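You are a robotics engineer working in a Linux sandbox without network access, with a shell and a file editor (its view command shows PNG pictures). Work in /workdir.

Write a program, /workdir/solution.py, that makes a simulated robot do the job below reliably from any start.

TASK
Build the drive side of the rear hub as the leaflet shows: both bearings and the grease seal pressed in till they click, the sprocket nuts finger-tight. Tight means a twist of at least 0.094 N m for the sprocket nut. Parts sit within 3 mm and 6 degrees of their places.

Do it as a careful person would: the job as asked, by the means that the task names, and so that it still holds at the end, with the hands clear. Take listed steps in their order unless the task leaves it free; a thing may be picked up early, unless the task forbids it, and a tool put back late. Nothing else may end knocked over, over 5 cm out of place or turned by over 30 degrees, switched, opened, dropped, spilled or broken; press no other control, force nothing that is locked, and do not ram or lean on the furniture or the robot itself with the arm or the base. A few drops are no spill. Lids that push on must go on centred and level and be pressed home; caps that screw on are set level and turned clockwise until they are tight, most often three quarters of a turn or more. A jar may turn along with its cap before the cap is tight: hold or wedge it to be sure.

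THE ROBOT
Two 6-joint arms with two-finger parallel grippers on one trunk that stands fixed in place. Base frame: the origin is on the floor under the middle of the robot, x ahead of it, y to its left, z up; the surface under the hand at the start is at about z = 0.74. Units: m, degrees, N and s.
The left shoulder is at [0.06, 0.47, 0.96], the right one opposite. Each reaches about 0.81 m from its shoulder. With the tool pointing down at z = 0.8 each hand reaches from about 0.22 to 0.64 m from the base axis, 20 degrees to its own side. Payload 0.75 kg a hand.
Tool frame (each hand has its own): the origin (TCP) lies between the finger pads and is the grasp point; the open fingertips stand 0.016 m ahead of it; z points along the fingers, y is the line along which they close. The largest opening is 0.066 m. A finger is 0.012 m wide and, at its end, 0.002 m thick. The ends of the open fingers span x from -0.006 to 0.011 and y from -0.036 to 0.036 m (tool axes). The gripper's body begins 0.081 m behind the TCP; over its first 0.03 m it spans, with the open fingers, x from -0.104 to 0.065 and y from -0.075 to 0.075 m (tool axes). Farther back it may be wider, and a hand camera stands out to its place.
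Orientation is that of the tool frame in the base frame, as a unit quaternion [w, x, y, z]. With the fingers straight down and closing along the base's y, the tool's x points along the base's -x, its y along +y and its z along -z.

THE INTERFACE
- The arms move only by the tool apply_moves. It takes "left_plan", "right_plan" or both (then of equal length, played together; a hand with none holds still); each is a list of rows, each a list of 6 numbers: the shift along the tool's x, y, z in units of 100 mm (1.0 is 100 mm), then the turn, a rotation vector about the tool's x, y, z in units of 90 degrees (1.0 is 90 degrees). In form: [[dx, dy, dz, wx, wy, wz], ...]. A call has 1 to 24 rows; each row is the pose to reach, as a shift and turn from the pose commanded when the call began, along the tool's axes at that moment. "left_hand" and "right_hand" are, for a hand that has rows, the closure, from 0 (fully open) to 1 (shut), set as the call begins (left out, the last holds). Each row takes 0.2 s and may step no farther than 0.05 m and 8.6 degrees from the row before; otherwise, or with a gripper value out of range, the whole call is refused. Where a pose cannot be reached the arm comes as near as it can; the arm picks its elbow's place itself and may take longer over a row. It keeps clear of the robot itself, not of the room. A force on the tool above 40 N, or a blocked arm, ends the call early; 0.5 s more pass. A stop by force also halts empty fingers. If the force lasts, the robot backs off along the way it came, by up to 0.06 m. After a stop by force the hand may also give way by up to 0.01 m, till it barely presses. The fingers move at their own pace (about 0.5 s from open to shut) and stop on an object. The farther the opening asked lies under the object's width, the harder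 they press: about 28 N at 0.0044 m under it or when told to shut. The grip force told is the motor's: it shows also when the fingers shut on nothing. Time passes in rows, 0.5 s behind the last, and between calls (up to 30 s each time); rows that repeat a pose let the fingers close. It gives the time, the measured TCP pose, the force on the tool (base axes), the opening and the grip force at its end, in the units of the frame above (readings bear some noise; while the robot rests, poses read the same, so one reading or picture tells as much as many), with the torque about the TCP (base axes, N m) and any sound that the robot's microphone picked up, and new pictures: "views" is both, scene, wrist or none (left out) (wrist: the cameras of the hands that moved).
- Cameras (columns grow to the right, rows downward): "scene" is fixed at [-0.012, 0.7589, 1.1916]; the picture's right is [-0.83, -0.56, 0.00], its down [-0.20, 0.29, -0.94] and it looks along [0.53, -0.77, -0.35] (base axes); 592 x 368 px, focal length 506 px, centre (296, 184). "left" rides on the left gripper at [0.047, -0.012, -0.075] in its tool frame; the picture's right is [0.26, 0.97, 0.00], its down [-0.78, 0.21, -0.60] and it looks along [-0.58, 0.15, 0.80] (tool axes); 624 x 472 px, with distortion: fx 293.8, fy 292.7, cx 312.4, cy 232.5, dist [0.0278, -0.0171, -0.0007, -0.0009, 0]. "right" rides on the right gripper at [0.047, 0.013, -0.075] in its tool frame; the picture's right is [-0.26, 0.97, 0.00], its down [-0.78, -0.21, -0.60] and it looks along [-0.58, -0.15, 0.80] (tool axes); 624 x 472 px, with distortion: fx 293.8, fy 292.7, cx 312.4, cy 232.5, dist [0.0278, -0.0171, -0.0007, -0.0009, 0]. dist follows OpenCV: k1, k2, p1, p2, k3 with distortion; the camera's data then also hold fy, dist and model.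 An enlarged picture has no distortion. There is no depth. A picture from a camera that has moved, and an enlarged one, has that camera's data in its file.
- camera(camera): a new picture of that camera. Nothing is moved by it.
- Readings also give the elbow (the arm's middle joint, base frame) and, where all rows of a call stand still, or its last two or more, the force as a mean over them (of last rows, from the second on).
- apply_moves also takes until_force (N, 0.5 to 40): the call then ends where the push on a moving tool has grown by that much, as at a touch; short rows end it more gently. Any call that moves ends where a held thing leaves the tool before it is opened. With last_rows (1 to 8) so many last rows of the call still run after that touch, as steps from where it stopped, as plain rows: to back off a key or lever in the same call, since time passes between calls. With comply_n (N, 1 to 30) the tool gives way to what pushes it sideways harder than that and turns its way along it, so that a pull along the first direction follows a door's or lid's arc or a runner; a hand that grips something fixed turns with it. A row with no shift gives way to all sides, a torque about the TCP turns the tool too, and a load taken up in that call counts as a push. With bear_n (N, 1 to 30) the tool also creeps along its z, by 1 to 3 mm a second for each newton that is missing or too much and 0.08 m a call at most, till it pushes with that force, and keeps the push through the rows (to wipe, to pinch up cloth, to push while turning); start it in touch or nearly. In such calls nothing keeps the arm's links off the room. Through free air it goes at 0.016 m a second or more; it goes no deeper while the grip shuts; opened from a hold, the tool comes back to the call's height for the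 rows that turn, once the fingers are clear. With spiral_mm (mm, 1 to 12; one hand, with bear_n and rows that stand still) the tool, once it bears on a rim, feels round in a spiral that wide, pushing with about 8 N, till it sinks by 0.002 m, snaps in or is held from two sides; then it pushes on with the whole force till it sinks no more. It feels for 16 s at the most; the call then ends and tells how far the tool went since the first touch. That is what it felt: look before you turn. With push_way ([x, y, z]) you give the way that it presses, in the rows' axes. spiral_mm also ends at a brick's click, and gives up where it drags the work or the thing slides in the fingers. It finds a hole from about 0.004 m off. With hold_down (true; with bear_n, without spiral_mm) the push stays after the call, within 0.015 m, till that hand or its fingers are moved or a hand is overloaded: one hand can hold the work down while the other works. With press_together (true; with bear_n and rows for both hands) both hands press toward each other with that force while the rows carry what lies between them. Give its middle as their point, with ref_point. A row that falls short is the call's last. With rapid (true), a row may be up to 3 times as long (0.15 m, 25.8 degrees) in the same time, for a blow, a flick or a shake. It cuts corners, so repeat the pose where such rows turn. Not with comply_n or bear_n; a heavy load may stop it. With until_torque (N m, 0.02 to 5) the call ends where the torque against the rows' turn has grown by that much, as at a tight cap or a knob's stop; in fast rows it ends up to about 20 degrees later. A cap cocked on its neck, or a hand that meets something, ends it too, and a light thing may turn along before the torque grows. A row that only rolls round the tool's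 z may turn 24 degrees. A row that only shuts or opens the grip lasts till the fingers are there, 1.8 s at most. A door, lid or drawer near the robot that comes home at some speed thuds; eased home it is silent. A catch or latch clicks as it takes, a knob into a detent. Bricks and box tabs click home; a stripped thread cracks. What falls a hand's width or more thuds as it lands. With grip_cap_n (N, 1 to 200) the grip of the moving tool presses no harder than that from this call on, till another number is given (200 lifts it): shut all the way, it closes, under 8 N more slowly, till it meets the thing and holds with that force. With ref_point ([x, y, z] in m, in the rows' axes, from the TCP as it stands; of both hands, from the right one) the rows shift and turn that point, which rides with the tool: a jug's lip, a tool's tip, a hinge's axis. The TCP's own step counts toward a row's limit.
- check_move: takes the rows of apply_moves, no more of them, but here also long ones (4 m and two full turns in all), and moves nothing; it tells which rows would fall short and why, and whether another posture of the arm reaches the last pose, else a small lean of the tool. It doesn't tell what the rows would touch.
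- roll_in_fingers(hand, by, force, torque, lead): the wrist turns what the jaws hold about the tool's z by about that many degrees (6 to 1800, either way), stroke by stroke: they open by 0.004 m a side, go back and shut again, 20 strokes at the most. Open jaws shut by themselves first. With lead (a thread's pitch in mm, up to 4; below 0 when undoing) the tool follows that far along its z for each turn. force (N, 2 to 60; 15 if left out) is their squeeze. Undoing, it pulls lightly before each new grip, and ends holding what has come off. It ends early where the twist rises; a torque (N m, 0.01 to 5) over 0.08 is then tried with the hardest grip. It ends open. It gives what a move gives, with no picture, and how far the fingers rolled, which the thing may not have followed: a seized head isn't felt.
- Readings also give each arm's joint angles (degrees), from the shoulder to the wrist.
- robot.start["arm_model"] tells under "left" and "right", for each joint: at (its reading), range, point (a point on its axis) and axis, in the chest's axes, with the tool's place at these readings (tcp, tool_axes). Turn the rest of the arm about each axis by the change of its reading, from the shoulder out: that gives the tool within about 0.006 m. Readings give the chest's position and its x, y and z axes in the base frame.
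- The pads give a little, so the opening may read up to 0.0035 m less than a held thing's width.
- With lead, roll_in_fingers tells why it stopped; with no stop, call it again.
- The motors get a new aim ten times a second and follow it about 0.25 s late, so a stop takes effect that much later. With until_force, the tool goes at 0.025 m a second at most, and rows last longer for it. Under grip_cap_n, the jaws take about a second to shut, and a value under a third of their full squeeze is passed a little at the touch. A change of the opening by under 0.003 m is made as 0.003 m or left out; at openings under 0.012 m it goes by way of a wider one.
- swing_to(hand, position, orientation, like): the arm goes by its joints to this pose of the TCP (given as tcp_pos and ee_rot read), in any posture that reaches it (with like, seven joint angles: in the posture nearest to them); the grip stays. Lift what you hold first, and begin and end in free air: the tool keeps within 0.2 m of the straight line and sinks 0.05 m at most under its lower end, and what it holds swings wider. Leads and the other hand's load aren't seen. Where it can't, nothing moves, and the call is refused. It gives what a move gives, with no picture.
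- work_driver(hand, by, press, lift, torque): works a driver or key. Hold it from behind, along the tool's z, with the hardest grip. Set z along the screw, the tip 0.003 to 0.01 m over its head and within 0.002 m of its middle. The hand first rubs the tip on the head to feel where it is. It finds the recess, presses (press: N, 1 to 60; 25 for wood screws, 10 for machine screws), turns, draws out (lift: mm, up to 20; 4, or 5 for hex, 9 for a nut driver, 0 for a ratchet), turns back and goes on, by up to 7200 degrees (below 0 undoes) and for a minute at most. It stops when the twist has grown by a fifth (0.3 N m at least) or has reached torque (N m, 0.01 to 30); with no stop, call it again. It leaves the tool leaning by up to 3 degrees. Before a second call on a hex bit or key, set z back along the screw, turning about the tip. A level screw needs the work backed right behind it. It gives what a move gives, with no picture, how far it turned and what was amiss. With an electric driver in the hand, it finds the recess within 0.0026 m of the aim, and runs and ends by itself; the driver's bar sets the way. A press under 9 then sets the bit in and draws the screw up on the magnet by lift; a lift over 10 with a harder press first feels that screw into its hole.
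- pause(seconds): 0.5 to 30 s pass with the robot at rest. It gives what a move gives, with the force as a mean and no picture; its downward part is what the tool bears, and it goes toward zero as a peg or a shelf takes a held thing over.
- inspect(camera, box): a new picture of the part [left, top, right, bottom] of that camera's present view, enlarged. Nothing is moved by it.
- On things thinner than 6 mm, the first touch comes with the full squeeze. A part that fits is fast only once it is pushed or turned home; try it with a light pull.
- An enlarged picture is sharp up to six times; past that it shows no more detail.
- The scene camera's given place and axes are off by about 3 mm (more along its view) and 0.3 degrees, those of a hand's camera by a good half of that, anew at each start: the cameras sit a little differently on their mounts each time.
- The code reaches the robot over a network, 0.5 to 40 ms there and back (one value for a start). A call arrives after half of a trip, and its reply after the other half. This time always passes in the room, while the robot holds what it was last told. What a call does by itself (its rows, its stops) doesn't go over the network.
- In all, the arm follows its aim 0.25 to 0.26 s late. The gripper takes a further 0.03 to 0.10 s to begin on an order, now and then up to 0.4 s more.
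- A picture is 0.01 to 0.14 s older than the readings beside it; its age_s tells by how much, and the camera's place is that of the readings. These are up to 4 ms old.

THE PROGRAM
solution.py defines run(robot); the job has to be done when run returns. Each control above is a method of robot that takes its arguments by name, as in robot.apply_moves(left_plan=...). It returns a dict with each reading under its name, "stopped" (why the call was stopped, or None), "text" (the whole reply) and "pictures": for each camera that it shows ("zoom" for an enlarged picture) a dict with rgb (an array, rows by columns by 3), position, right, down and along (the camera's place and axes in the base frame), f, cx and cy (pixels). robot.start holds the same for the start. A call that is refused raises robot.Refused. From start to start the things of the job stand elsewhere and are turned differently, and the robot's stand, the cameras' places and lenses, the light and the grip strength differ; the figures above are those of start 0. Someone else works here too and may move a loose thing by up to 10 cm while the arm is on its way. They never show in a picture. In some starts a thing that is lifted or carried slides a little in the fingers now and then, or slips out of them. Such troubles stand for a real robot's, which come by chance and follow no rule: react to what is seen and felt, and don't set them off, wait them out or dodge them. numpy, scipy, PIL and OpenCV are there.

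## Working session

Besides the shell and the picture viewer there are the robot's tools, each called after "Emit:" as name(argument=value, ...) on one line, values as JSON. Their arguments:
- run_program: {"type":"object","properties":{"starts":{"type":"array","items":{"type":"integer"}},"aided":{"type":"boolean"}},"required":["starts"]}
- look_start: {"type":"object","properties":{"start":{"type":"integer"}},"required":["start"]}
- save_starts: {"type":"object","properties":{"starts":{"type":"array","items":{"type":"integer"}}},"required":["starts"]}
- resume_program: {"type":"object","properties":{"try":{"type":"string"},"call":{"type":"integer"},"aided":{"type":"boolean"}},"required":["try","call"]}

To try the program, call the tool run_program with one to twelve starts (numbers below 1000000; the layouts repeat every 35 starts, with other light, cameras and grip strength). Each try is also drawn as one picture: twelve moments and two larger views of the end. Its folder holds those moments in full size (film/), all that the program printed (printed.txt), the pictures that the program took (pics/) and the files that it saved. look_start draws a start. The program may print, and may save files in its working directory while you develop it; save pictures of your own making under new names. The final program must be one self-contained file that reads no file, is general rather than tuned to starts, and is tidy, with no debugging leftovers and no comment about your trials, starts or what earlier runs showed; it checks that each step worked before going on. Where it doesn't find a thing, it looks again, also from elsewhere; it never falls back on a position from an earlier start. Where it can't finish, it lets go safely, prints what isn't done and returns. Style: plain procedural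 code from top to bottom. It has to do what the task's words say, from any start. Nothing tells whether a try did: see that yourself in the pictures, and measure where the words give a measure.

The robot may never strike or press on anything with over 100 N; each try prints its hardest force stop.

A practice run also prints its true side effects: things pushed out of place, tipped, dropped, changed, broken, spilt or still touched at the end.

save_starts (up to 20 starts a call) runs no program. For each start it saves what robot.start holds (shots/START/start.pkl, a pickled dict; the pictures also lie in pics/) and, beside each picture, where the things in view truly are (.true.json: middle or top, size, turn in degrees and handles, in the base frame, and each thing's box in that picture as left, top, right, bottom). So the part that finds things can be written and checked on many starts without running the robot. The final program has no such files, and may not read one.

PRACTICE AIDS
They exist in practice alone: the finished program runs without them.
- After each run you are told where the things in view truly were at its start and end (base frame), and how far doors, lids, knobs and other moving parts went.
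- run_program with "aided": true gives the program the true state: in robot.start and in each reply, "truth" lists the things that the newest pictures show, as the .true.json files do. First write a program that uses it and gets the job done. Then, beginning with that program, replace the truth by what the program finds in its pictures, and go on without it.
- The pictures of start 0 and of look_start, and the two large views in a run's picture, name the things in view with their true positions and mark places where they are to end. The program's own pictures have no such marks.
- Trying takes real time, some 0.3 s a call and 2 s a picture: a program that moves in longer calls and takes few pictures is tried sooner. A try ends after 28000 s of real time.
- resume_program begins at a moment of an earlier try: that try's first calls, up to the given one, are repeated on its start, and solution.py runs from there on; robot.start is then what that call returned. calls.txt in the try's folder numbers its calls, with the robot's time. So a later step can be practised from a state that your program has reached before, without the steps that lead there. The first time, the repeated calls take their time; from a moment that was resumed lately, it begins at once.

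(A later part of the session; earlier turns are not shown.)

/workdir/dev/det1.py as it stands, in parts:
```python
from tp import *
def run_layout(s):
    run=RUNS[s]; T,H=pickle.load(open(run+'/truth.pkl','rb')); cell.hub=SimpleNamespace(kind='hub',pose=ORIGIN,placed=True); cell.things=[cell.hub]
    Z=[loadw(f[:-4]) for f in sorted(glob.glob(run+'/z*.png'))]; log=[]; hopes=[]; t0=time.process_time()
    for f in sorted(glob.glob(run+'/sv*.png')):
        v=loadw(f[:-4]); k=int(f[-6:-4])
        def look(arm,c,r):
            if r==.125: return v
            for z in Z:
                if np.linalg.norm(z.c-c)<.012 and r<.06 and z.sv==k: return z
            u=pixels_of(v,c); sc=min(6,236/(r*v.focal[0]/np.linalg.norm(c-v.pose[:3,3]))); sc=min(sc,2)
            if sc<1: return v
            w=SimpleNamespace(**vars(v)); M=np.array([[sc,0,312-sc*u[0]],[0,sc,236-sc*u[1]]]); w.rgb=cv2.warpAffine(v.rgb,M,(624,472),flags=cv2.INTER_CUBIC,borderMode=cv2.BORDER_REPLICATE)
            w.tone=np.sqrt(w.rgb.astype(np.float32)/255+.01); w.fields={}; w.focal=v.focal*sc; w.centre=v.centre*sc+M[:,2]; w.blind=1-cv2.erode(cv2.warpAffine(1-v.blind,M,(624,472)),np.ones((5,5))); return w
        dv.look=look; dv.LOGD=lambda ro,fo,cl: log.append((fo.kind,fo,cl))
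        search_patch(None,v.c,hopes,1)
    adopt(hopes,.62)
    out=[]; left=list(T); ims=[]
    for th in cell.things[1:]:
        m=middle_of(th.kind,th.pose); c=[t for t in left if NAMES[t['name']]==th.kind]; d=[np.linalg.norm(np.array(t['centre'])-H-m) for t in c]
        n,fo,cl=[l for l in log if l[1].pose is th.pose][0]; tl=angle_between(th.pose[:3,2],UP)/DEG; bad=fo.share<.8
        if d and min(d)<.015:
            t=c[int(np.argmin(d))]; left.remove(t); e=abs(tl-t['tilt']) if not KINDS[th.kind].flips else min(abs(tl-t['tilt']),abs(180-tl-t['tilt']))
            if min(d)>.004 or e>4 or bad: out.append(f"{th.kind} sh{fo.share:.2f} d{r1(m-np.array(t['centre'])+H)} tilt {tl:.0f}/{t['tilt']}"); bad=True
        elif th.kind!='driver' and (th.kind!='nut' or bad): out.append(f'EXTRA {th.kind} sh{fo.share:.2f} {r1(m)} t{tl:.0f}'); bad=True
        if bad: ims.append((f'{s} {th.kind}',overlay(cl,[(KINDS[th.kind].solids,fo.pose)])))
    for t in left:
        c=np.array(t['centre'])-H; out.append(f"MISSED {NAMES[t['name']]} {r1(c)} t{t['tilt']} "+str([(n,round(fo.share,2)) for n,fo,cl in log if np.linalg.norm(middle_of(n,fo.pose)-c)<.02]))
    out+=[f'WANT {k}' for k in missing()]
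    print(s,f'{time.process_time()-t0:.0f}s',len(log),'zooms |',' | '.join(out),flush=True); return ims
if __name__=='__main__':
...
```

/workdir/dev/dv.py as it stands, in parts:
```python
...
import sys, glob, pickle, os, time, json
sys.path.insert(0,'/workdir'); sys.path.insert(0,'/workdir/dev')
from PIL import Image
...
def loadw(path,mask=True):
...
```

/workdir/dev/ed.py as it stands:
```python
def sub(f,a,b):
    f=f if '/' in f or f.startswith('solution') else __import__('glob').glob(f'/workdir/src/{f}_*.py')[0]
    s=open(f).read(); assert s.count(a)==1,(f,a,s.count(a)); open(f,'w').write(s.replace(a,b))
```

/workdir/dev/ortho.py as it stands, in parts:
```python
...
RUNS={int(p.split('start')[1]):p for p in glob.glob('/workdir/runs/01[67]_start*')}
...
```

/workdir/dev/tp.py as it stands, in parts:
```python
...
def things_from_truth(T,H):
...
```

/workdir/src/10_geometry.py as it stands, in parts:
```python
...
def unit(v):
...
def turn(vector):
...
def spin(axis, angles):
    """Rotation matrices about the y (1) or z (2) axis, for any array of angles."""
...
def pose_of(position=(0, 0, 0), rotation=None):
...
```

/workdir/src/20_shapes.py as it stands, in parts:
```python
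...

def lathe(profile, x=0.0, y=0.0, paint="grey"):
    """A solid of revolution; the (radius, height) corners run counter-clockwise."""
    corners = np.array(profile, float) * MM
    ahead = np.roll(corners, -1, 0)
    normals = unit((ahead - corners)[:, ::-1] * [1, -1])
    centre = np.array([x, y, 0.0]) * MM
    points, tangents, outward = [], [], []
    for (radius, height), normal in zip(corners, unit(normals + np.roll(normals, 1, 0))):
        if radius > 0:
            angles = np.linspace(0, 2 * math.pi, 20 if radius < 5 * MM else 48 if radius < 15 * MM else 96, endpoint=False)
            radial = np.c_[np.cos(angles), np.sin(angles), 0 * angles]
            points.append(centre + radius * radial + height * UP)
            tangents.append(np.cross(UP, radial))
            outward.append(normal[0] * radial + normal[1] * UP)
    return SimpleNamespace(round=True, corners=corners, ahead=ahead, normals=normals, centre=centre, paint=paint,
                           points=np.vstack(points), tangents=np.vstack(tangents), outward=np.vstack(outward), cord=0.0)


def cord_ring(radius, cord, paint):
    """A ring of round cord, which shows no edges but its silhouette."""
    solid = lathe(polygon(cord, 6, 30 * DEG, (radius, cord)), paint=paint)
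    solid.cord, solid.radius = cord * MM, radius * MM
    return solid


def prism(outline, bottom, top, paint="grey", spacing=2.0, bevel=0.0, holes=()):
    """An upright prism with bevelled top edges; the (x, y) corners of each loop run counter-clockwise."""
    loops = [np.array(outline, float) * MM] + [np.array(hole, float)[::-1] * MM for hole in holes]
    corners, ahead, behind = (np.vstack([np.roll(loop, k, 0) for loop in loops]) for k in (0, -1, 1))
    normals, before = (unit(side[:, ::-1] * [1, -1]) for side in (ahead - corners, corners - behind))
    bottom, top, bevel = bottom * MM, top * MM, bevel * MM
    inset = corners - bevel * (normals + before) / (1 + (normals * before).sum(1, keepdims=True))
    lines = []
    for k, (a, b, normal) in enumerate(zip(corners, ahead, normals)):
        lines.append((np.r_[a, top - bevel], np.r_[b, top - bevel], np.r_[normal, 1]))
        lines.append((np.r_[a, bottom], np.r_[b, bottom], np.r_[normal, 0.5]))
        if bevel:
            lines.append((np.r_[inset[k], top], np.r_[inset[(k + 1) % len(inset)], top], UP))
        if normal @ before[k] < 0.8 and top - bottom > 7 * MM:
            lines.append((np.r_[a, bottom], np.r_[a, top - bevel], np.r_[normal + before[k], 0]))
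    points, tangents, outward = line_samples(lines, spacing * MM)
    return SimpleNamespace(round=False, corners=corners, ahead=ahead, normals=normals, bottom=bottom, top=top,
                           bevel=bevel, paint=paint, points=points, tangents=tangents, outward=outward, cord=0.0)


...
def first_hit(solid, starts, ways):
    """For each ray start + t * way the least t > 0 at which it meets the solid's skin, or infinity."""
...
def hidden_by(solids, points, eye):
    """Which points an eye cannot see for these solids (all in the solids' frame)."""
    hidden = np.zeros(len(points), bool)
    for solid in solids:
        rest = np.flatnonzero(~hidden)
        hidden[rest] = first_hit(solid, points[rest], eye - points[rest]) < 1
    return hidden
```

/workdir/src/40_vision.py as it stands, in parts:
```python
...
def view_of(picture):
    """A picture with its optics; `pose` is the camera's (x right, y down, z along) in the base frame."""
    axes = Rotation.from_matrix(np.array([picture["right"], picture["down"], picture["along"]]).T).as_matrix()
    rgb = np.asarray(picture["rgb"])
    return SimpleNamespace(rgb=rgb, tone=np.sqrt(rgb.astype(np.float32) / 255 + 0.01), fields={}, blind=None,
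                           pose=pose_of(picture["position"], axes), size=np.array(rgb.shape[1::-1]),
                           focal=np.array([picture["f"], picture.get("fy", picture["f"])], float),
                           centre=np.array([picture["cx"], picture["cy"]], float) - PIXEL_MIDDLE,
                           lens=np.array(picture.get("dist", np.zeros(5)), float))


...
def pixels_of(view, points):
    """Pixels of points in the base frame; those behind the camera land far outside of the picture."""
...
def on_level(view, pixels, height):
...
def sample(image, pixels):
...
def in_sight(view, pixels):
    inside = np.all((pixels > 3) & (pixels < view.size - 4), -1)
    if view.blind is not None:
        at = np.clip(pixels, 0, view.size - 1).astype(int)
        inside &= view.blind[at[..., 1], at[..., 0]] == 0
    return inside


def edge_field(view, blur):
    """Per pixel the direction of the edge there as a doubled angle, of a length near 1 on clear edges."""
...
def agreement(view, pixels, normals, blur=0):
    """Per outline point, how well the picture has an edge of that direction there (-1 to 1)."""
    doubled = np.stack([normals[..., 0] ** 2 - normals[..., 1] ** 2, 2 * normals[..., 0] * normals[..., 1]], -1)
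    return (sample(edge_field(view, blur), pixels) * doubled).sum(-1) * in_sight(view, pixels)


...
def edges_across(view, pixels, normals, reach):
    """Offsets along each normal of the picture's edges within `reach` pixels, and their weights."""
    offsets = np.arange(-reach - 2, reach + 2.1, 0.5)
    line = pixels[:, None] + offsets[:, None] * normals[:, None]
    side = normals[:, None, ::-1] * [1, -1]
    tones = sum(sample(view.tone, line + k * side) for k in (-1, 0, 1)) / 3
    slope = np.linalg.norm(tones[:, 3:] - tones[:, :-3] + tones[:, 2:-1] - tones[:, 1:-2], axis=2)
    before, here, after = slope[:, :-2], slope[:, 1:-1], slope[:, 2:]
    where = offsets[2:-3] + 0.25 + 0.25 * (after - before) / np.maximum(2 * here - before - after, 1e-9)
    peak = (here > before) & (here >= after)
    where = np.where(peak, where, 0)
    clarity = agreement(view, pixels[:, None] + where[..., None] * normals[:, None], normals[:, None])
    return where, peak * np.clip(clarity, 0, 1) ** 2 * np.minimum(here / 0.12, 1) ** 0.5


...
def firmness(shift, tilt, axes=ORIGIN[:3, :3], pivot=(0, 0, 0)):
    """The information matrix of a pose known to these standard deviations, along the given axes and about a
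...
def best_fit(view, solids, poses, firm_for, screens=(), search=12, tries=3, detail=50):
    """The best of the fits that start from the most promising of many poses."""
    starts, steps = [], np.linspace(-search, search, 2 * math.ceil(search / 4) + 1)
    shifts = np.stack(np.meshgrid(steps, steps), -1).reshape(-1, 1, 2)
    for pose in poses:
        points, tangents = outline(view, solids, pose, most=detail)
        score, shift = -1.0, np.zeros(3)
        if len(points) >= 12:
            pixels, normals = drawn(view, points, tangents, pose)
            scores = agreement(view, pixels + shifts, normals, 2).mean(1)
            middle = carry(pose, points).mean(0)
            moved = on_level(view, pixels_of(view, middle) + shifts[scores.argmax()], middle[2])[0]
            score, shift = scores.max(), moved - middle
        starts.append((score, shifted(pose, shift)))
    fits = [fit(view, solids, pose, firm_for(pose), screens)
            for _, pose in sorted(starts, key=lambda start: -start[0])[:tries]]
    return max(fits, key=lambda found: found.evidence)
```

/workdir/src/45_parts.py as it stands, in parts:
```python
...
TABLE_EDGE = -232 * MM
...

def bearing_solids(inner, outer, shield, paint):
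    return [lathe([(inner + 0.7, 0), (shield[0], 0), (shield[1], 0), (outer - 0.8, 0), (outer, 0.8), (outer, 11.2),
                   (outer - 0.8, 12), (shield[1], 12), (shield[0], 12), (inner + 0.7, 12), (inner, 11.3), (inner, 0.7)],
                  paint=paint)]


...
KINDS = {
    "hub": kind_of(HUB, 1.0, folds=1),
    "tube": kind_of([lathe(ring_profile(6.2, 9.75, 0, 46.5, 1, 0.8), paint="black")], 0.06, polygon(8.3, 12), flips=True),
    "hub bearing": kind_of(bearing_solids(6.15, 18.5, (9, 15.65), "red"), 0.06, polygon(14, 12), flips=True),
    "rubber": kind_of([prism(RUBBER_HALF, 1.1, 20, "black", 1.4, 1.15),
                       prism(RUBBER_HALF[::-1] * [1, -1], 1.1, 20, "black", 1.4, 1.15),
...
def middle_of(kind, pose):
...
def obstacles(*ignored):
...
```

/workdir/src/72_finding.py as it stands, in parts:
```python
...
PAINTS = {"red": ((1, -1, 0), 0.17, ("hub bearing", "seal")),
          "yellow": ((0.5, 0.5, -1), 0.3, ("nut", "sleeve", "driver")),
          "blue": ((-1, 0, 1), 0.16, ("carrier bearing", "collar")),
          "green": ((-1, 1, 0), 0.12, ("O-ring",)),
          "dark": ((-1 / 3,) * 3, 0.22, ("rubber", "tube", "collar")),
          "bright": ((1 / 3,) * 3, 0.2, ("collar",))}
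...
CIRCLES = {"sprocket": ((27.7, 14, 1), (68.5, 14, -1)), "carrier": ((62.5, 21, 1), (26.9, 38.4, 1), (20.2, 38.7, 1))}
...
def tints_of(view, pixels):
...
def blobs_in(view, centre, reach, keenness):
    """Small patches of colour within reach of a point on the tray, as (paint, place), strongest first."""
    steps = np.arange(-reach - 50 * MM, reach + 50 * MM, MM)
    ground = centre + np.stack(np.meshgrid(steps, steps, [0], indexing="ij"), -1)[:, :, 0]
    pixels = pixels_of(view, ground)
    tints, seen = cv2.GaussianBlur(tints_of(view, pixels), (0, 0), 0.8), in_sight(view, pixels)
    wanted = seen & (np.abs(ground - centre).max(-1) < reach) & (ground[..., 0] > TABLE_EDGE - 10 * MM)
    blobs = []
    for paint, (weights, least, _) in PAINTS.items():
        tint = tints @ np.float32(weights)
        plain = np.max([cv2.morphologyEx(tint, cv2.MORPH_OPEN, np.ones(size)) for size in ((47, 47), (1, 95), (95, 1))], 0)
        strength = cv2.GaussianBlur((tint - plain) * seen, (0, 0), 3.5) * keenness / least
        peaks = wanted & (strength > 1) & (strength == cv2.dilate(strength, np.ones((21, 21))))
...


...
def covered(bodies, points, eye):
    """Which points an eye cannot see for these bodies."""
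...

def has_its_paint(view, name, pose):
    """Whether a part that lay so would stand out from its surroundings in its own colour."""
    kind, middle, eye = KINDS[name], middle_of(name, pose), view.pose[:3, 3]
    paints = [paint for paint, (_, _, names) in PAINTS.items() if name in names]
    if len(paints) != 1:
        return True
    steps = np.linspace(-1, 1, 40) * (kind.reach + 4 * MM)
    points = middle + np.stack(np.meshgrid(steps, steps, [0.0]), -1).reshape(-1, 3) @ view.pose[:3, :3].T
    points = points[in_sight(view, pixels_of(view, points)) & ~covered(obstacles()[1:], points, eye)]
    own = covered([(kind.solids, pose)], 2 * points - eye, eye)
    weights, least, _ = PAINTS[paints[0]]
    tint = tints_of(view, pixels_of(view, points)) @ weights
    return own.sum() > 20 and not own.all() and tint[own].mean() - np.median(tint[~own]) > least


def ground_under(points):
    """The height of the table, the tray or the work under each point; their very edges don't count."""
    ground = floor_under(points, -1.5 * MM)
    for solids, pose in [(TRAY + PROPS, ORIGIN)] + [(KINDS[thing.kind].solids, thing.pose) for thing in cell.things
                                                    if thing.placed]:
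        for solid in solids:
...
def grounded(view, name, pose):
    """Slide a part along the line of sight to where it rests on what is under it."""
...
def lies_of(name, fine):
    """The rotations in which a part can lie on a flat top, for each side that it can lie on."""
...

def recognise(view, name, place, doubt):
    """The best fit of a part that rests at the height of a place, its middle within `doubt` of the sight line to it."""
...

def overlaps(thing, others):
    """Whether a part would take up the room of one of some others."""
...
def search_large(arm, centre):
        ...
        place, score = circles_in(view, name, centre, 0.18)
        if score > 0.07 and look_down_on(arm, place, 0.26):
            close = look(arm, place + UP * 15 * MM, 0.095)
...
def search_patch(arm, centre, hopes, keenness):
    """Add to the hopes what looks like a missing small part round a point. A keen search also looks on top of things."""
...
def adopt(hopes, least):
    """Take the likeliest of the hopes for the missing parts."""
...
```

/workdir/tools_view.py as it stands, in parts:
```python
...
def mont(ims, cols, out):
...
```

```bash
cd /workdir/dev; python3 - <<'E'
import sys; sys.path.insert(0,'/workdir/dev')
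from ed import sub
sub('72','score > 0.07','score > 0.18')
s=open('det1.py').read()
s=s.replace("    Z=[","    cell.things+=[t for t in things_from_truth(T,H) if t.kind in CIRCLES]; T=[t for t in T if NAMES[t['name']] not in CIRCLES]\n    Z=[")
s=s.replace("dv.look=look; dv.LOGD=lambda ro,fo,cl: log.append((fo.kind,fo,cl))","dv.look=look")
s=s.replace("        search_patch(None,v.c,hopes,1)\n","        search_patch(None,v.c,hopes,1); adopt(hopes,.85)\n")
s=s.replace("    for f in sorted(glob.glob(run+'/sv*.png')):","""    def rec(view,name,place,doubt):
        fo=REC(view,name,place,doubt)
        if doubt==4*MM: log.append((name,fo,view))
        return fo
    dv.recognise=rec
    for f in sorted(glob.glob(run+'/sv*.png')):""")
s=s.replace("def run_layout(s):","REC=dv.recognise\ndef run_layout(s):")
s=s.replace("cell.things[1:]:","cell.things[3:]:").replace("len(log),'zooms |'","len({id(l[2]) for l in log}),'zooms |'")
s=s.replace("    for t in left:","    cell.things=cell.things; pickle.dump([SimpleNamespace(kind=t.kind,pose=t.pose,placed=t.placed) for t in cell.things],open(f'/workdir/dev/found{s}.pkl','wb'))\n    for t in left:")
open('det1.py','w').write(s)
E
export OMP_NUM_THREADS=1; time python3 det1.py
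```

```text
1 81s 38 zooms | sleeve sh0.70 d[-0.3, 0.1, -0.2] tilt 106/106
0 143s 66 zooms | 
2 121s 53 zooms | collar sh0.77 d[0.8, 0.2, 0.2] tilt 89/90 | EXTRA nut sh0.73 [-187.0, -23.9, 5.0] t2
3 66s 34 zooms | 
4 61s 27 zooms | EXTRA tube sh0.88 [22.2, 403.1, 14.3] t0
9 70s 33 zooms | 
5 144s 46 zooms | nut sh0.80 d[0.2, -0.1, 0.0] tilt 0/0 | EXTRA nut sh0.67 [-213.4, 19.2, -4.0] t180 | EXTRA collar sh0.63 [236.8, -39.1, 3.2] t91 | MISSED collar [-201.0, 63.0, 5.0] t30 [('tube', 0.0), ('hub bearing', 0.0), ('rubber', 0.28), ('sleeve', 0.0), ('carrier bearing', 0.13), ('seal', 0.0), ('collar', 0.25), ('tube', 0.0), ('hub bearing', 0.0), ('rubber', 0.27), ('sleeve', 0.0), ('carrier bearing', 0.13), ('seal', 0.0), ('collar', 0.26), ('hub bearing', 0.0), ('sleeve', 0.0), ('carrier bearing', 0.12), ('seal', 0.0), ('collar', 0.25), ('hub bearing', 0.0), ('sleeve', 0.0), ('carrier bearing', 0.13), ('seal', 0.0), ('collar', 0.25)]
13 134s 25 zooms | 
12 156s 48 zooms | EXTRA nut sh0.77 [-71.5, 109.6, 5.0] t1 | EXTRA tube sh0.71 [-57.9, -134.3, 23.4] t1 | MISSED tube [-223.0, 104.0, 1.0] t90 [('hub bearing', 0.0), ('sleeve', 0.0), ('carrier bearing', 0.0), ('seal', 0.0), ('collar', 0.44), ('tube', 0.64), ('hub bearing', 0.0), ('rubber', 0.0), ('sleeve', 0.0), ('carrier bearing', 0.0), ('seal', 0.0), ('collar', 0.43), ('tube', 0.61), ('hub bearing', 0.0), ('rubber', 0.0), ('O-ring', 0.0), ('carrier bearing', 0.0), ('seal', 0.0), ('collar', 0.23)]
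Still running in the background as job /tmp/bash_jobs.1000/519534ee1c73 (pid 7531).
```

```bash
sleep 200; tail -n +10 /tmp/bash_jobs.1000/519534ee1c73/stdout | cut -c1-600; cat /tmp/bash_jobs.1000/519534ee1c73/stderr | tail -4
```

```text
15 110s 45 zooms | 
18 122s 59 zooms | collar sh0.79 d[-0.5, 0.2, 0.0] tilt 90/90
17 249s 89 zooms | MISSED rubber [-35.0, 336.0, 10.0] t0 [('tube', 0.2), ('rubber', 0.55), ('collar', 0.7)] | MISSED hub bearing [-196.0, 151.0, 4.0] t25 [('tube', 0.35), ('hub bearing', 0.0), ('rubber', 0.0), ('sleeve', 0.0), ('carrier bearing', 0.0), ('seal', 0.0), ('collar', 0.36), ('hub bearing', 0.0), ('sleeve', 0.0), ('carrier bearing', 0.0), ('seal', 0.0), ('collar', 0.36)] | WANT hub bearing | WANT rubber
```

```bash
sleep 45; tail -n +13 /tmp/bash_jobs.1000/519534ee1c73/stdout | cut -c1-600; cat /tmp/bash_jobs.1000/519534ee1c73/rc; nproc; uptime
```

```text
2
 11:39:05 up  6:10,  0 users,  load average: 1.21, 1.68, 1.35cat: /tmp/bash_jobs.1000/519534ee1c73/rc: No such file or directory
```

View /workdir/pics/m.png

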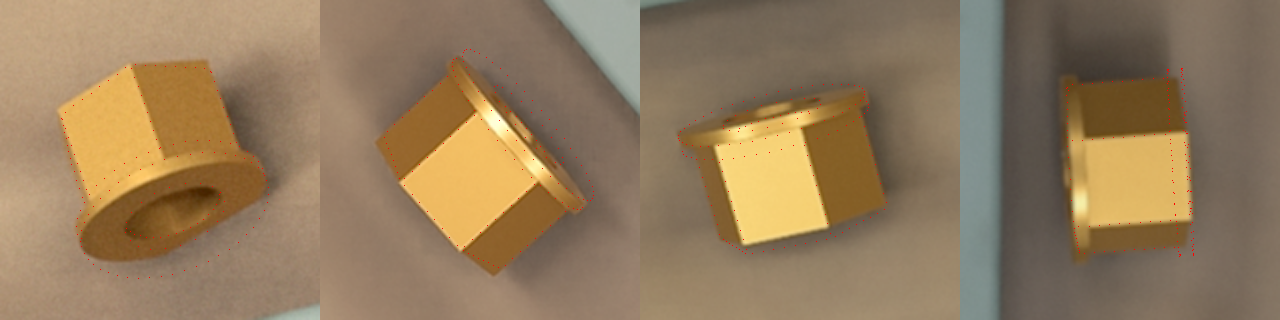

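```bash
cd /workdir/dev; kill -- -$(cat /tmp/bash_jobs.1000/519534ee1c73/pid); cat > det3.py <<'E'
from tp import *
ims=[]
for s,c in ((5,(-201,63,5)),(12,(-223,104,1)),(12,(-58,-134,23)),(17,(-35,336,10)),(17,(-196,151,4)),(5,(237,-39,3))):
  run=RUNS[s]; c=np.array(c)*MM
  for z in [loadw(f[:-4]) for f in sorted(glob.glob(run+'/z*.png'))]:
    if np.linalg.norm(z.c-c)<.012: ims.append(cv2.resize(z.rgb,(312,236),interpolation=cv2.INTER_AREA)); break
  V=[loadw(f[:-4]) for f in sorted(glob.glob(run+'/sv*.png'))]; v=min(V,key=lambda v:np.linalg.norm(v.c-c)); u=pixels_of(v,c)
  ims.append(cv2.getRectSubPix(v.rgb,(312,236),tuple(map(float,u))))
mont(ims,4,'/workdir/pics/m.png')
E
python3 det3.py
```

```text
(no output)
```

View /workdir/pics/m.png

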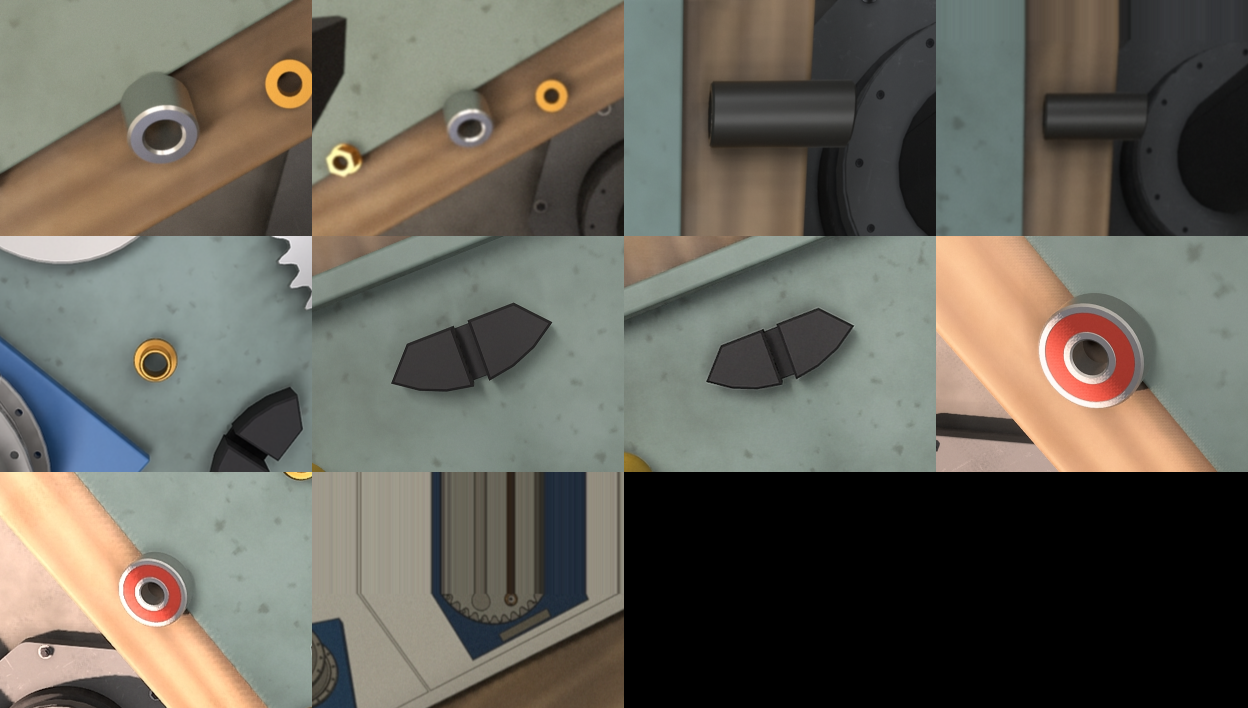

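```bash
cd /workdir/dev; cat > /tmp/e2.py <<'E'
import sys; sys.path.insert(0,'/workdir/dev')
from ed import sub
sub('20','''    hidden = np.zeros(len(points), bool)
    for solid in solids:
        rest = np.flatnonzero(~hidden)
        hidden[rest] = first_hit(solid, points[rest], eye - points[rest]) < 1
    return hidden''','''    hidden, sights = np.zeros(len(points), bool), unit(points - eye)
    for solid in solids:
        away = solid.middle - eye
        rest = np.flatnonzero(~hidden & (away @ away - (sights @ away) ** 2 < solid.reach ** 2))
        if len(rest):
            hidden[rest] = first_hit(solid, points[rest], eye - points[rest]) < 1
    return hidden''')
sub('20','''def lathe(profile''','''def solid_of(points, **features):
    """A solid with points on its edges and a ball round it."""
    middle = (points.min(0) + points.max(0)) / 2
    return SimpleNamespace(points=points, middle=middle, reach=np.linalg.norm(points - middle, axis=1).max() + 2 * MM,
                           cord=0.0, **features)


def lathe(profile''')
sub('20','''    return SimpleNamespace(round=True, corners=corners, ahead=ahead, normals=normals, centre=centre, paint=paint,
                           points=np.vstack(points), tangents=np.vstack(tangents), outward=np.vstack(outward), cord=0.0)''','''    return solid_of(np.vstack(points), round=True, corners=corners, ahead=ahead, normals=normals, centre=centre,
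                    tangents=np.vstack(tangents), outward=np.vstack(outward))''')
sub('20','''    return SimpleNamespace(round=False, corners=corners, ahead=ahead, normals=normals, bottom=bottom, top=top,
                           bevel=bevel, paint=paint, points=points, tangents=tangents, outward=outward, cord=0.0)''','''    return solid_of(points, round=False, corners=corners, ahead=ahead, bottom=bottom, top=top, bevel=bevel,
                    tangents=tangents, outward=outward)''')
sub('20','def lathe(profile, x=0.0, y=0.0, paint="grey"):','def lathe(profile, x=0.0, y=0.0):')
sub('20','def cord_ring(radius, cord, paint):','def cord_ring(radius, cord):')
sub('20','(radius, cord)), paint=paint)','(radius, cord)))')
sub('20','top, paint="grey", spacing','top, spacing')
import re
s=open('/workdir/src/45_parts.py').read()
s=s.replace('shield, paint):','shield):').replace(''',
                  paint=paint)]''',')]')
s=re.sub(r', (paint=)?"(black|blue|red|green|brass|brown|yellow)"','',s)
open('/workdir/src/45_parts.py','w').write(s)
s=open('/workdir/src/72_finding.py').read()
a=s.index('def has_its_paint'); b=s.index('def ground_under')
s=s[:a]+'''def has_its_paint(view, name, pose):
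    """Whether a part that lay so would stand out from its surroundings in its own colour."""
    kind, middle, eye = KINDS[name], middle_of(name, pose), view.pose[:3, 3]
    paints = [paint for paint, (_, _, names) in PAINTS.items() if name in names]
    if len(paints) != 1:
        return True
    steps = np.linspace(-1, 1, 40) * (kind.reach + 4 * MM)
    points = middle + np.stack(np.meshgrid(steps, steps, [0.0]), -1).reshape(-1, 3) @ view.pose[:3, :3].T
    points = points[in_sight(view, pixels_of(view, points)) & ~covered(obstacles()[1:], points, eye)]
    own = covered([(kind.solids, pose)], 2 * points - eye, eye)
    if own.sum() < 20 or own.all():
        return False
    weights, least, _ = PAINTS[paints[0]]
    tints = tints_of(view, pixels_of(view, points))
    if paints == ["dark"] and np.ptp(np.median(tints[own], 0)) > 0.4:
        return False
    return np.quantile(tints[own] @ weights, 0.75 if "bearing" in name else 0.4) - np.median(tints[~own] @ weights) > least


'''+s[b:]
a=s.index('def recognise'); b=s.index('def overlaps')
s=s[:a]+'''def leans_at(name, place):
    """The rotations in which a part can lean over a step in the ground at a place."""
    around = spin(2, np.arange(0, 360, 15) * DEG)[:, :, 0]
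    heights = ground_under(place + around * (KINDS[name].reach + 4 * MM))
    if name in CIRCLES or np.ptp(heights) < 3 * MM:
        return []
    axis = unit(np.cross(heights @ around, UP))
    return [[turn(axis * lean * DEG) @ upright for upright in lies_of(name, 15)[0] for lean in (15, 27, 40)]]


def recognise(view, name, place, doubt):
    """The best fit of a part that rests at the height of a place, its middle within `doubt` of the sight line to it."""
    kind, screens, eye = KINDS[name], obstacles(), view.pose[:3, 3]
    scale = view.focal[0] / np.linalg.norm(place - eye)

    def best_of(rotations, tilt):
        poses = []
        for rotation in rotations:
            height = -((kind.skin - UP * kind.height / 2) @ rotation[2]).min()
            middle = on_level(view, pixels_of(view, place), place[2] + height)[0]
            poses.append(pose_of(middle, rotation) @ pose_of(-UP * kind.height / 2))

        def firm_for(pose):
            return firmness(np.array([8, 8, 4]) * MM, np.array([tilt, tilt, 12]) * DEG,
                            pivot=middle_of(name, pose) - pose[:3, 3])
        return best_fit(view, kind.solids, poses, firm_for, screens, doubt * scale, 3, 50 if doubt > 5 * MM else 150)

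    fine, tilt = (3, 3) if name in CIRCLES else (10, 1)
    found = best_of(lies_of(name, fine)[0], tilt)
    for rotations, tilt in [(lies, 1) for lies in lies_of(name, fine)[1:]] + [(leans, 10) for leans in leans_at(name, place)]:
        if found.share < 0.93:
            other = best_of(rotations, tilt)
            found = other if other.evidence > found.evidence + 0.015 * tilt * abs(found.evidence) else found
    found.kind, found.pose, found.placed = name, grounded(view, name, found.pose), False
    if found.count < 40 or not has_its_paint(view, name, found.pose):
        found.share, found.evidence = 0.0, -1.0
    return found


'''+s[b:]
open('/workdir/src/72_finding.py','w').write(s)
sub('72','''(ground[..., 0] > TABLE_EDGE - 10 * MM)''','''(ground[..., 0] > TABLE_EDGE - 10 * MM)
    wanted &= (ground[..., 0] < 185 * MM) | (keenness > 1)''')
sub('40','''    fits = [fit(view, solids, pose, firm_for(pose), screens)
            for _, pose in sorted(starts, key=lambda start: -start[0])[:tries]]''','''    starts.sort(key=lambda start: -start[0])
    fits = [fit(view, solids, pose, firm_for(pose), screens) for k, (score, pose) in enumerate(starts[:tries])
            if k == 0 or score > max(0.12, 0.7 * starts[0][0])]''')
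E
python3 /tmp/e2.py; grep -n "paint" ../src/[2-6]*.py; cat > prof.py <<'E'
import cProfile,pstats,det1,sys
cProfile.run('det1.run_layout(int(sys.argv[1]))','/tmp/p'); pstats.Stats('/tmp/p').sort_stats('cumtime').print_stats(22)
E
export OMP_NUM_THREADS=1; timeout 500 python3 prof.py 17 | cut -c1-400 | grep -v '^$' | sed 's#/workdir/src/##'
```

```text
17 89s 54 zooms | 
Fri Dec 25 11:42:03 2026    /tmp/p
         25632491 function calls (25543327 primitive calls) in 88.439 seconds
   Ordered by: cumulative time
   List reduced from 704 to 22 due to restriction <22>
   ncalls  tottime  percall  cumtime  percall filename:lineno(function)
     12/1    0.000    0.000   88.439   88.439 {built-in method builtins.exec}
        1    0.000    0.000   88.439   88.439 <string>:1(<module>)
        1    0.002    0.002   88.439   88.439 /workdir/dev/det1.py:3(run_layout)
       15    0.008    0.001   87.301    5.820 72_finding.py:191(search_patch)
      495    0.005    0.000   85.247    0.172 /workdir/dev/det1.py:7(rec)
      495    0.023    0.000   85.242    0.172 72_finding.py:127(recognise)
     1127    0.183    0.000   82.616    0.073 72_finding.py:132(best_of)
     1127    4.789    0.004   81.635    0.072 40_vision.py:173(best_fit)
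42704/16652    0.015    0.000   49.176    0.003 {built-in method builtins.max}
      395    0.001    0.000   49.169    0.124 72_finding.py:208(<genexpr>)
     1898    2.764    0.001   36.252    0.019 40_vision.py:140(fit)
    22032    1.624    0.000   33.490    0.002 40_vision.py:93(agreement)
    22037    1.385    0.000   23.161    0.001 40_vision.py:72(outline)
  1073523   22.964    0.000   22.964    0.000 {method 'reduce' of 'numpy.ufunc' objects}
    44416    5.762    0.000   18.095    0.000 40_vision.py:52(in_sight)
   112927    3.440    0.000   16.267    0.000 20_shapes.py:184(hidden_by)
     7581    2.543    0.000   11.441    0.002 40_vision.py:110(edges_across)
    62602    7.957    0.000   10.651    0.000 20_shapes.py:108(first_hit)
   394933    0.181    0.000   10.023    0.000 {method 'sum' of 'numpy.ndarray' objects}
```

```bash
cd /workdir/dev; cat > /tmp/e3.py <<'E'
import sys; sys.path.insert(0,'/workdir/dev')
from ed import sub
sub('40','''    inside = np.all((pixels > 3) & (pixels < view.size - 4), -1)
    if view.blind is not None:
        at = np.clip(pixels, 0, view.size - 1).astype(int)
        inside &= view.blind[at[..., 1], at[..., 0]] == 0
    return inside''','''    x, y = pixels[..., 0], pixels[..., 1]
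    inside = (x > 3) & (y > 3) & (x < view.size[0] - 4) & (y < view.size[1] - 4)
    return inside & (view.blind[(y * inside).astype(int), (x * inside).astype(int)] == 0)''')
sub('40','''    doubled = np.stack([normals[..., 0] ** 2 - normals[..., 1] ** 2, 2 * normals[..., 0] * normals[..., 1]], -1)
    return (sample(edge_field(view, blur), pixels) * doubled).sum(-1) * in_sight(view, pixels)''','''    field, x, y = sample(edge_field(view, blur), pixels), normals[..., 0], normals[..., 1]
    return (field[..., 0] * (x * x - y * y) + field[..., 1] * (2 * x * y)) * in_sight(view, pixels)''')
sub('40','''fields={}, blind=None,
                           pose=pose_of(picture["position"], axes), size=np.array(rgb.shape[1::-1]),''','''fields={},
                           pose=pose_of(picture["position"], axes), size=np.array(rgb.shape[1::-1]),
                           blind=np.zeros(rgb.shape[:2], np.uint8),''')
sub('40','''    slope = np.linalg.norm(tones[:, 3:] - tones[:, :-3] + tones[:, 2:-1] - tones[:, 1:-2], axis=2)''','''    slope = np.sqrt((tones[:, 3:] - tones[:, :-3] + tones[:, 2:-1] - tones[:, 1:-2]) ** 2 @ np.ones(3, np.float32))''')
E
python3 /tmp/e3.py; sed -n 12,20p ../src/30_hand_shape.py; cp -r /workdir/src /tmp/src_bak; export OMP_NUM_THREADS=1; (time python3 det1.py) > /tmp/det.out 2>&1 &
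sleep 1; echo started
```

```text
def mask_fingers(view, tool, gap):
    view.blind = np.zeros(view.rgb.shape[:2], np.uint8) if view.blind is None else view.blind
    margin = 2 * round(view.focal[0] * 0.008) + 1
    for finger in pixels_of(view, carry(tool, finger_sections(gap))):
        for near, far in zip(finger, finger[1:]):
            hull = cv2.convexHull(np.round(np.clip(np.vstack([near, far]), -9000, 9000)).astype(np.int32))
            cv2.fillConvexPoly(view.blind, hull, 1)
started
```

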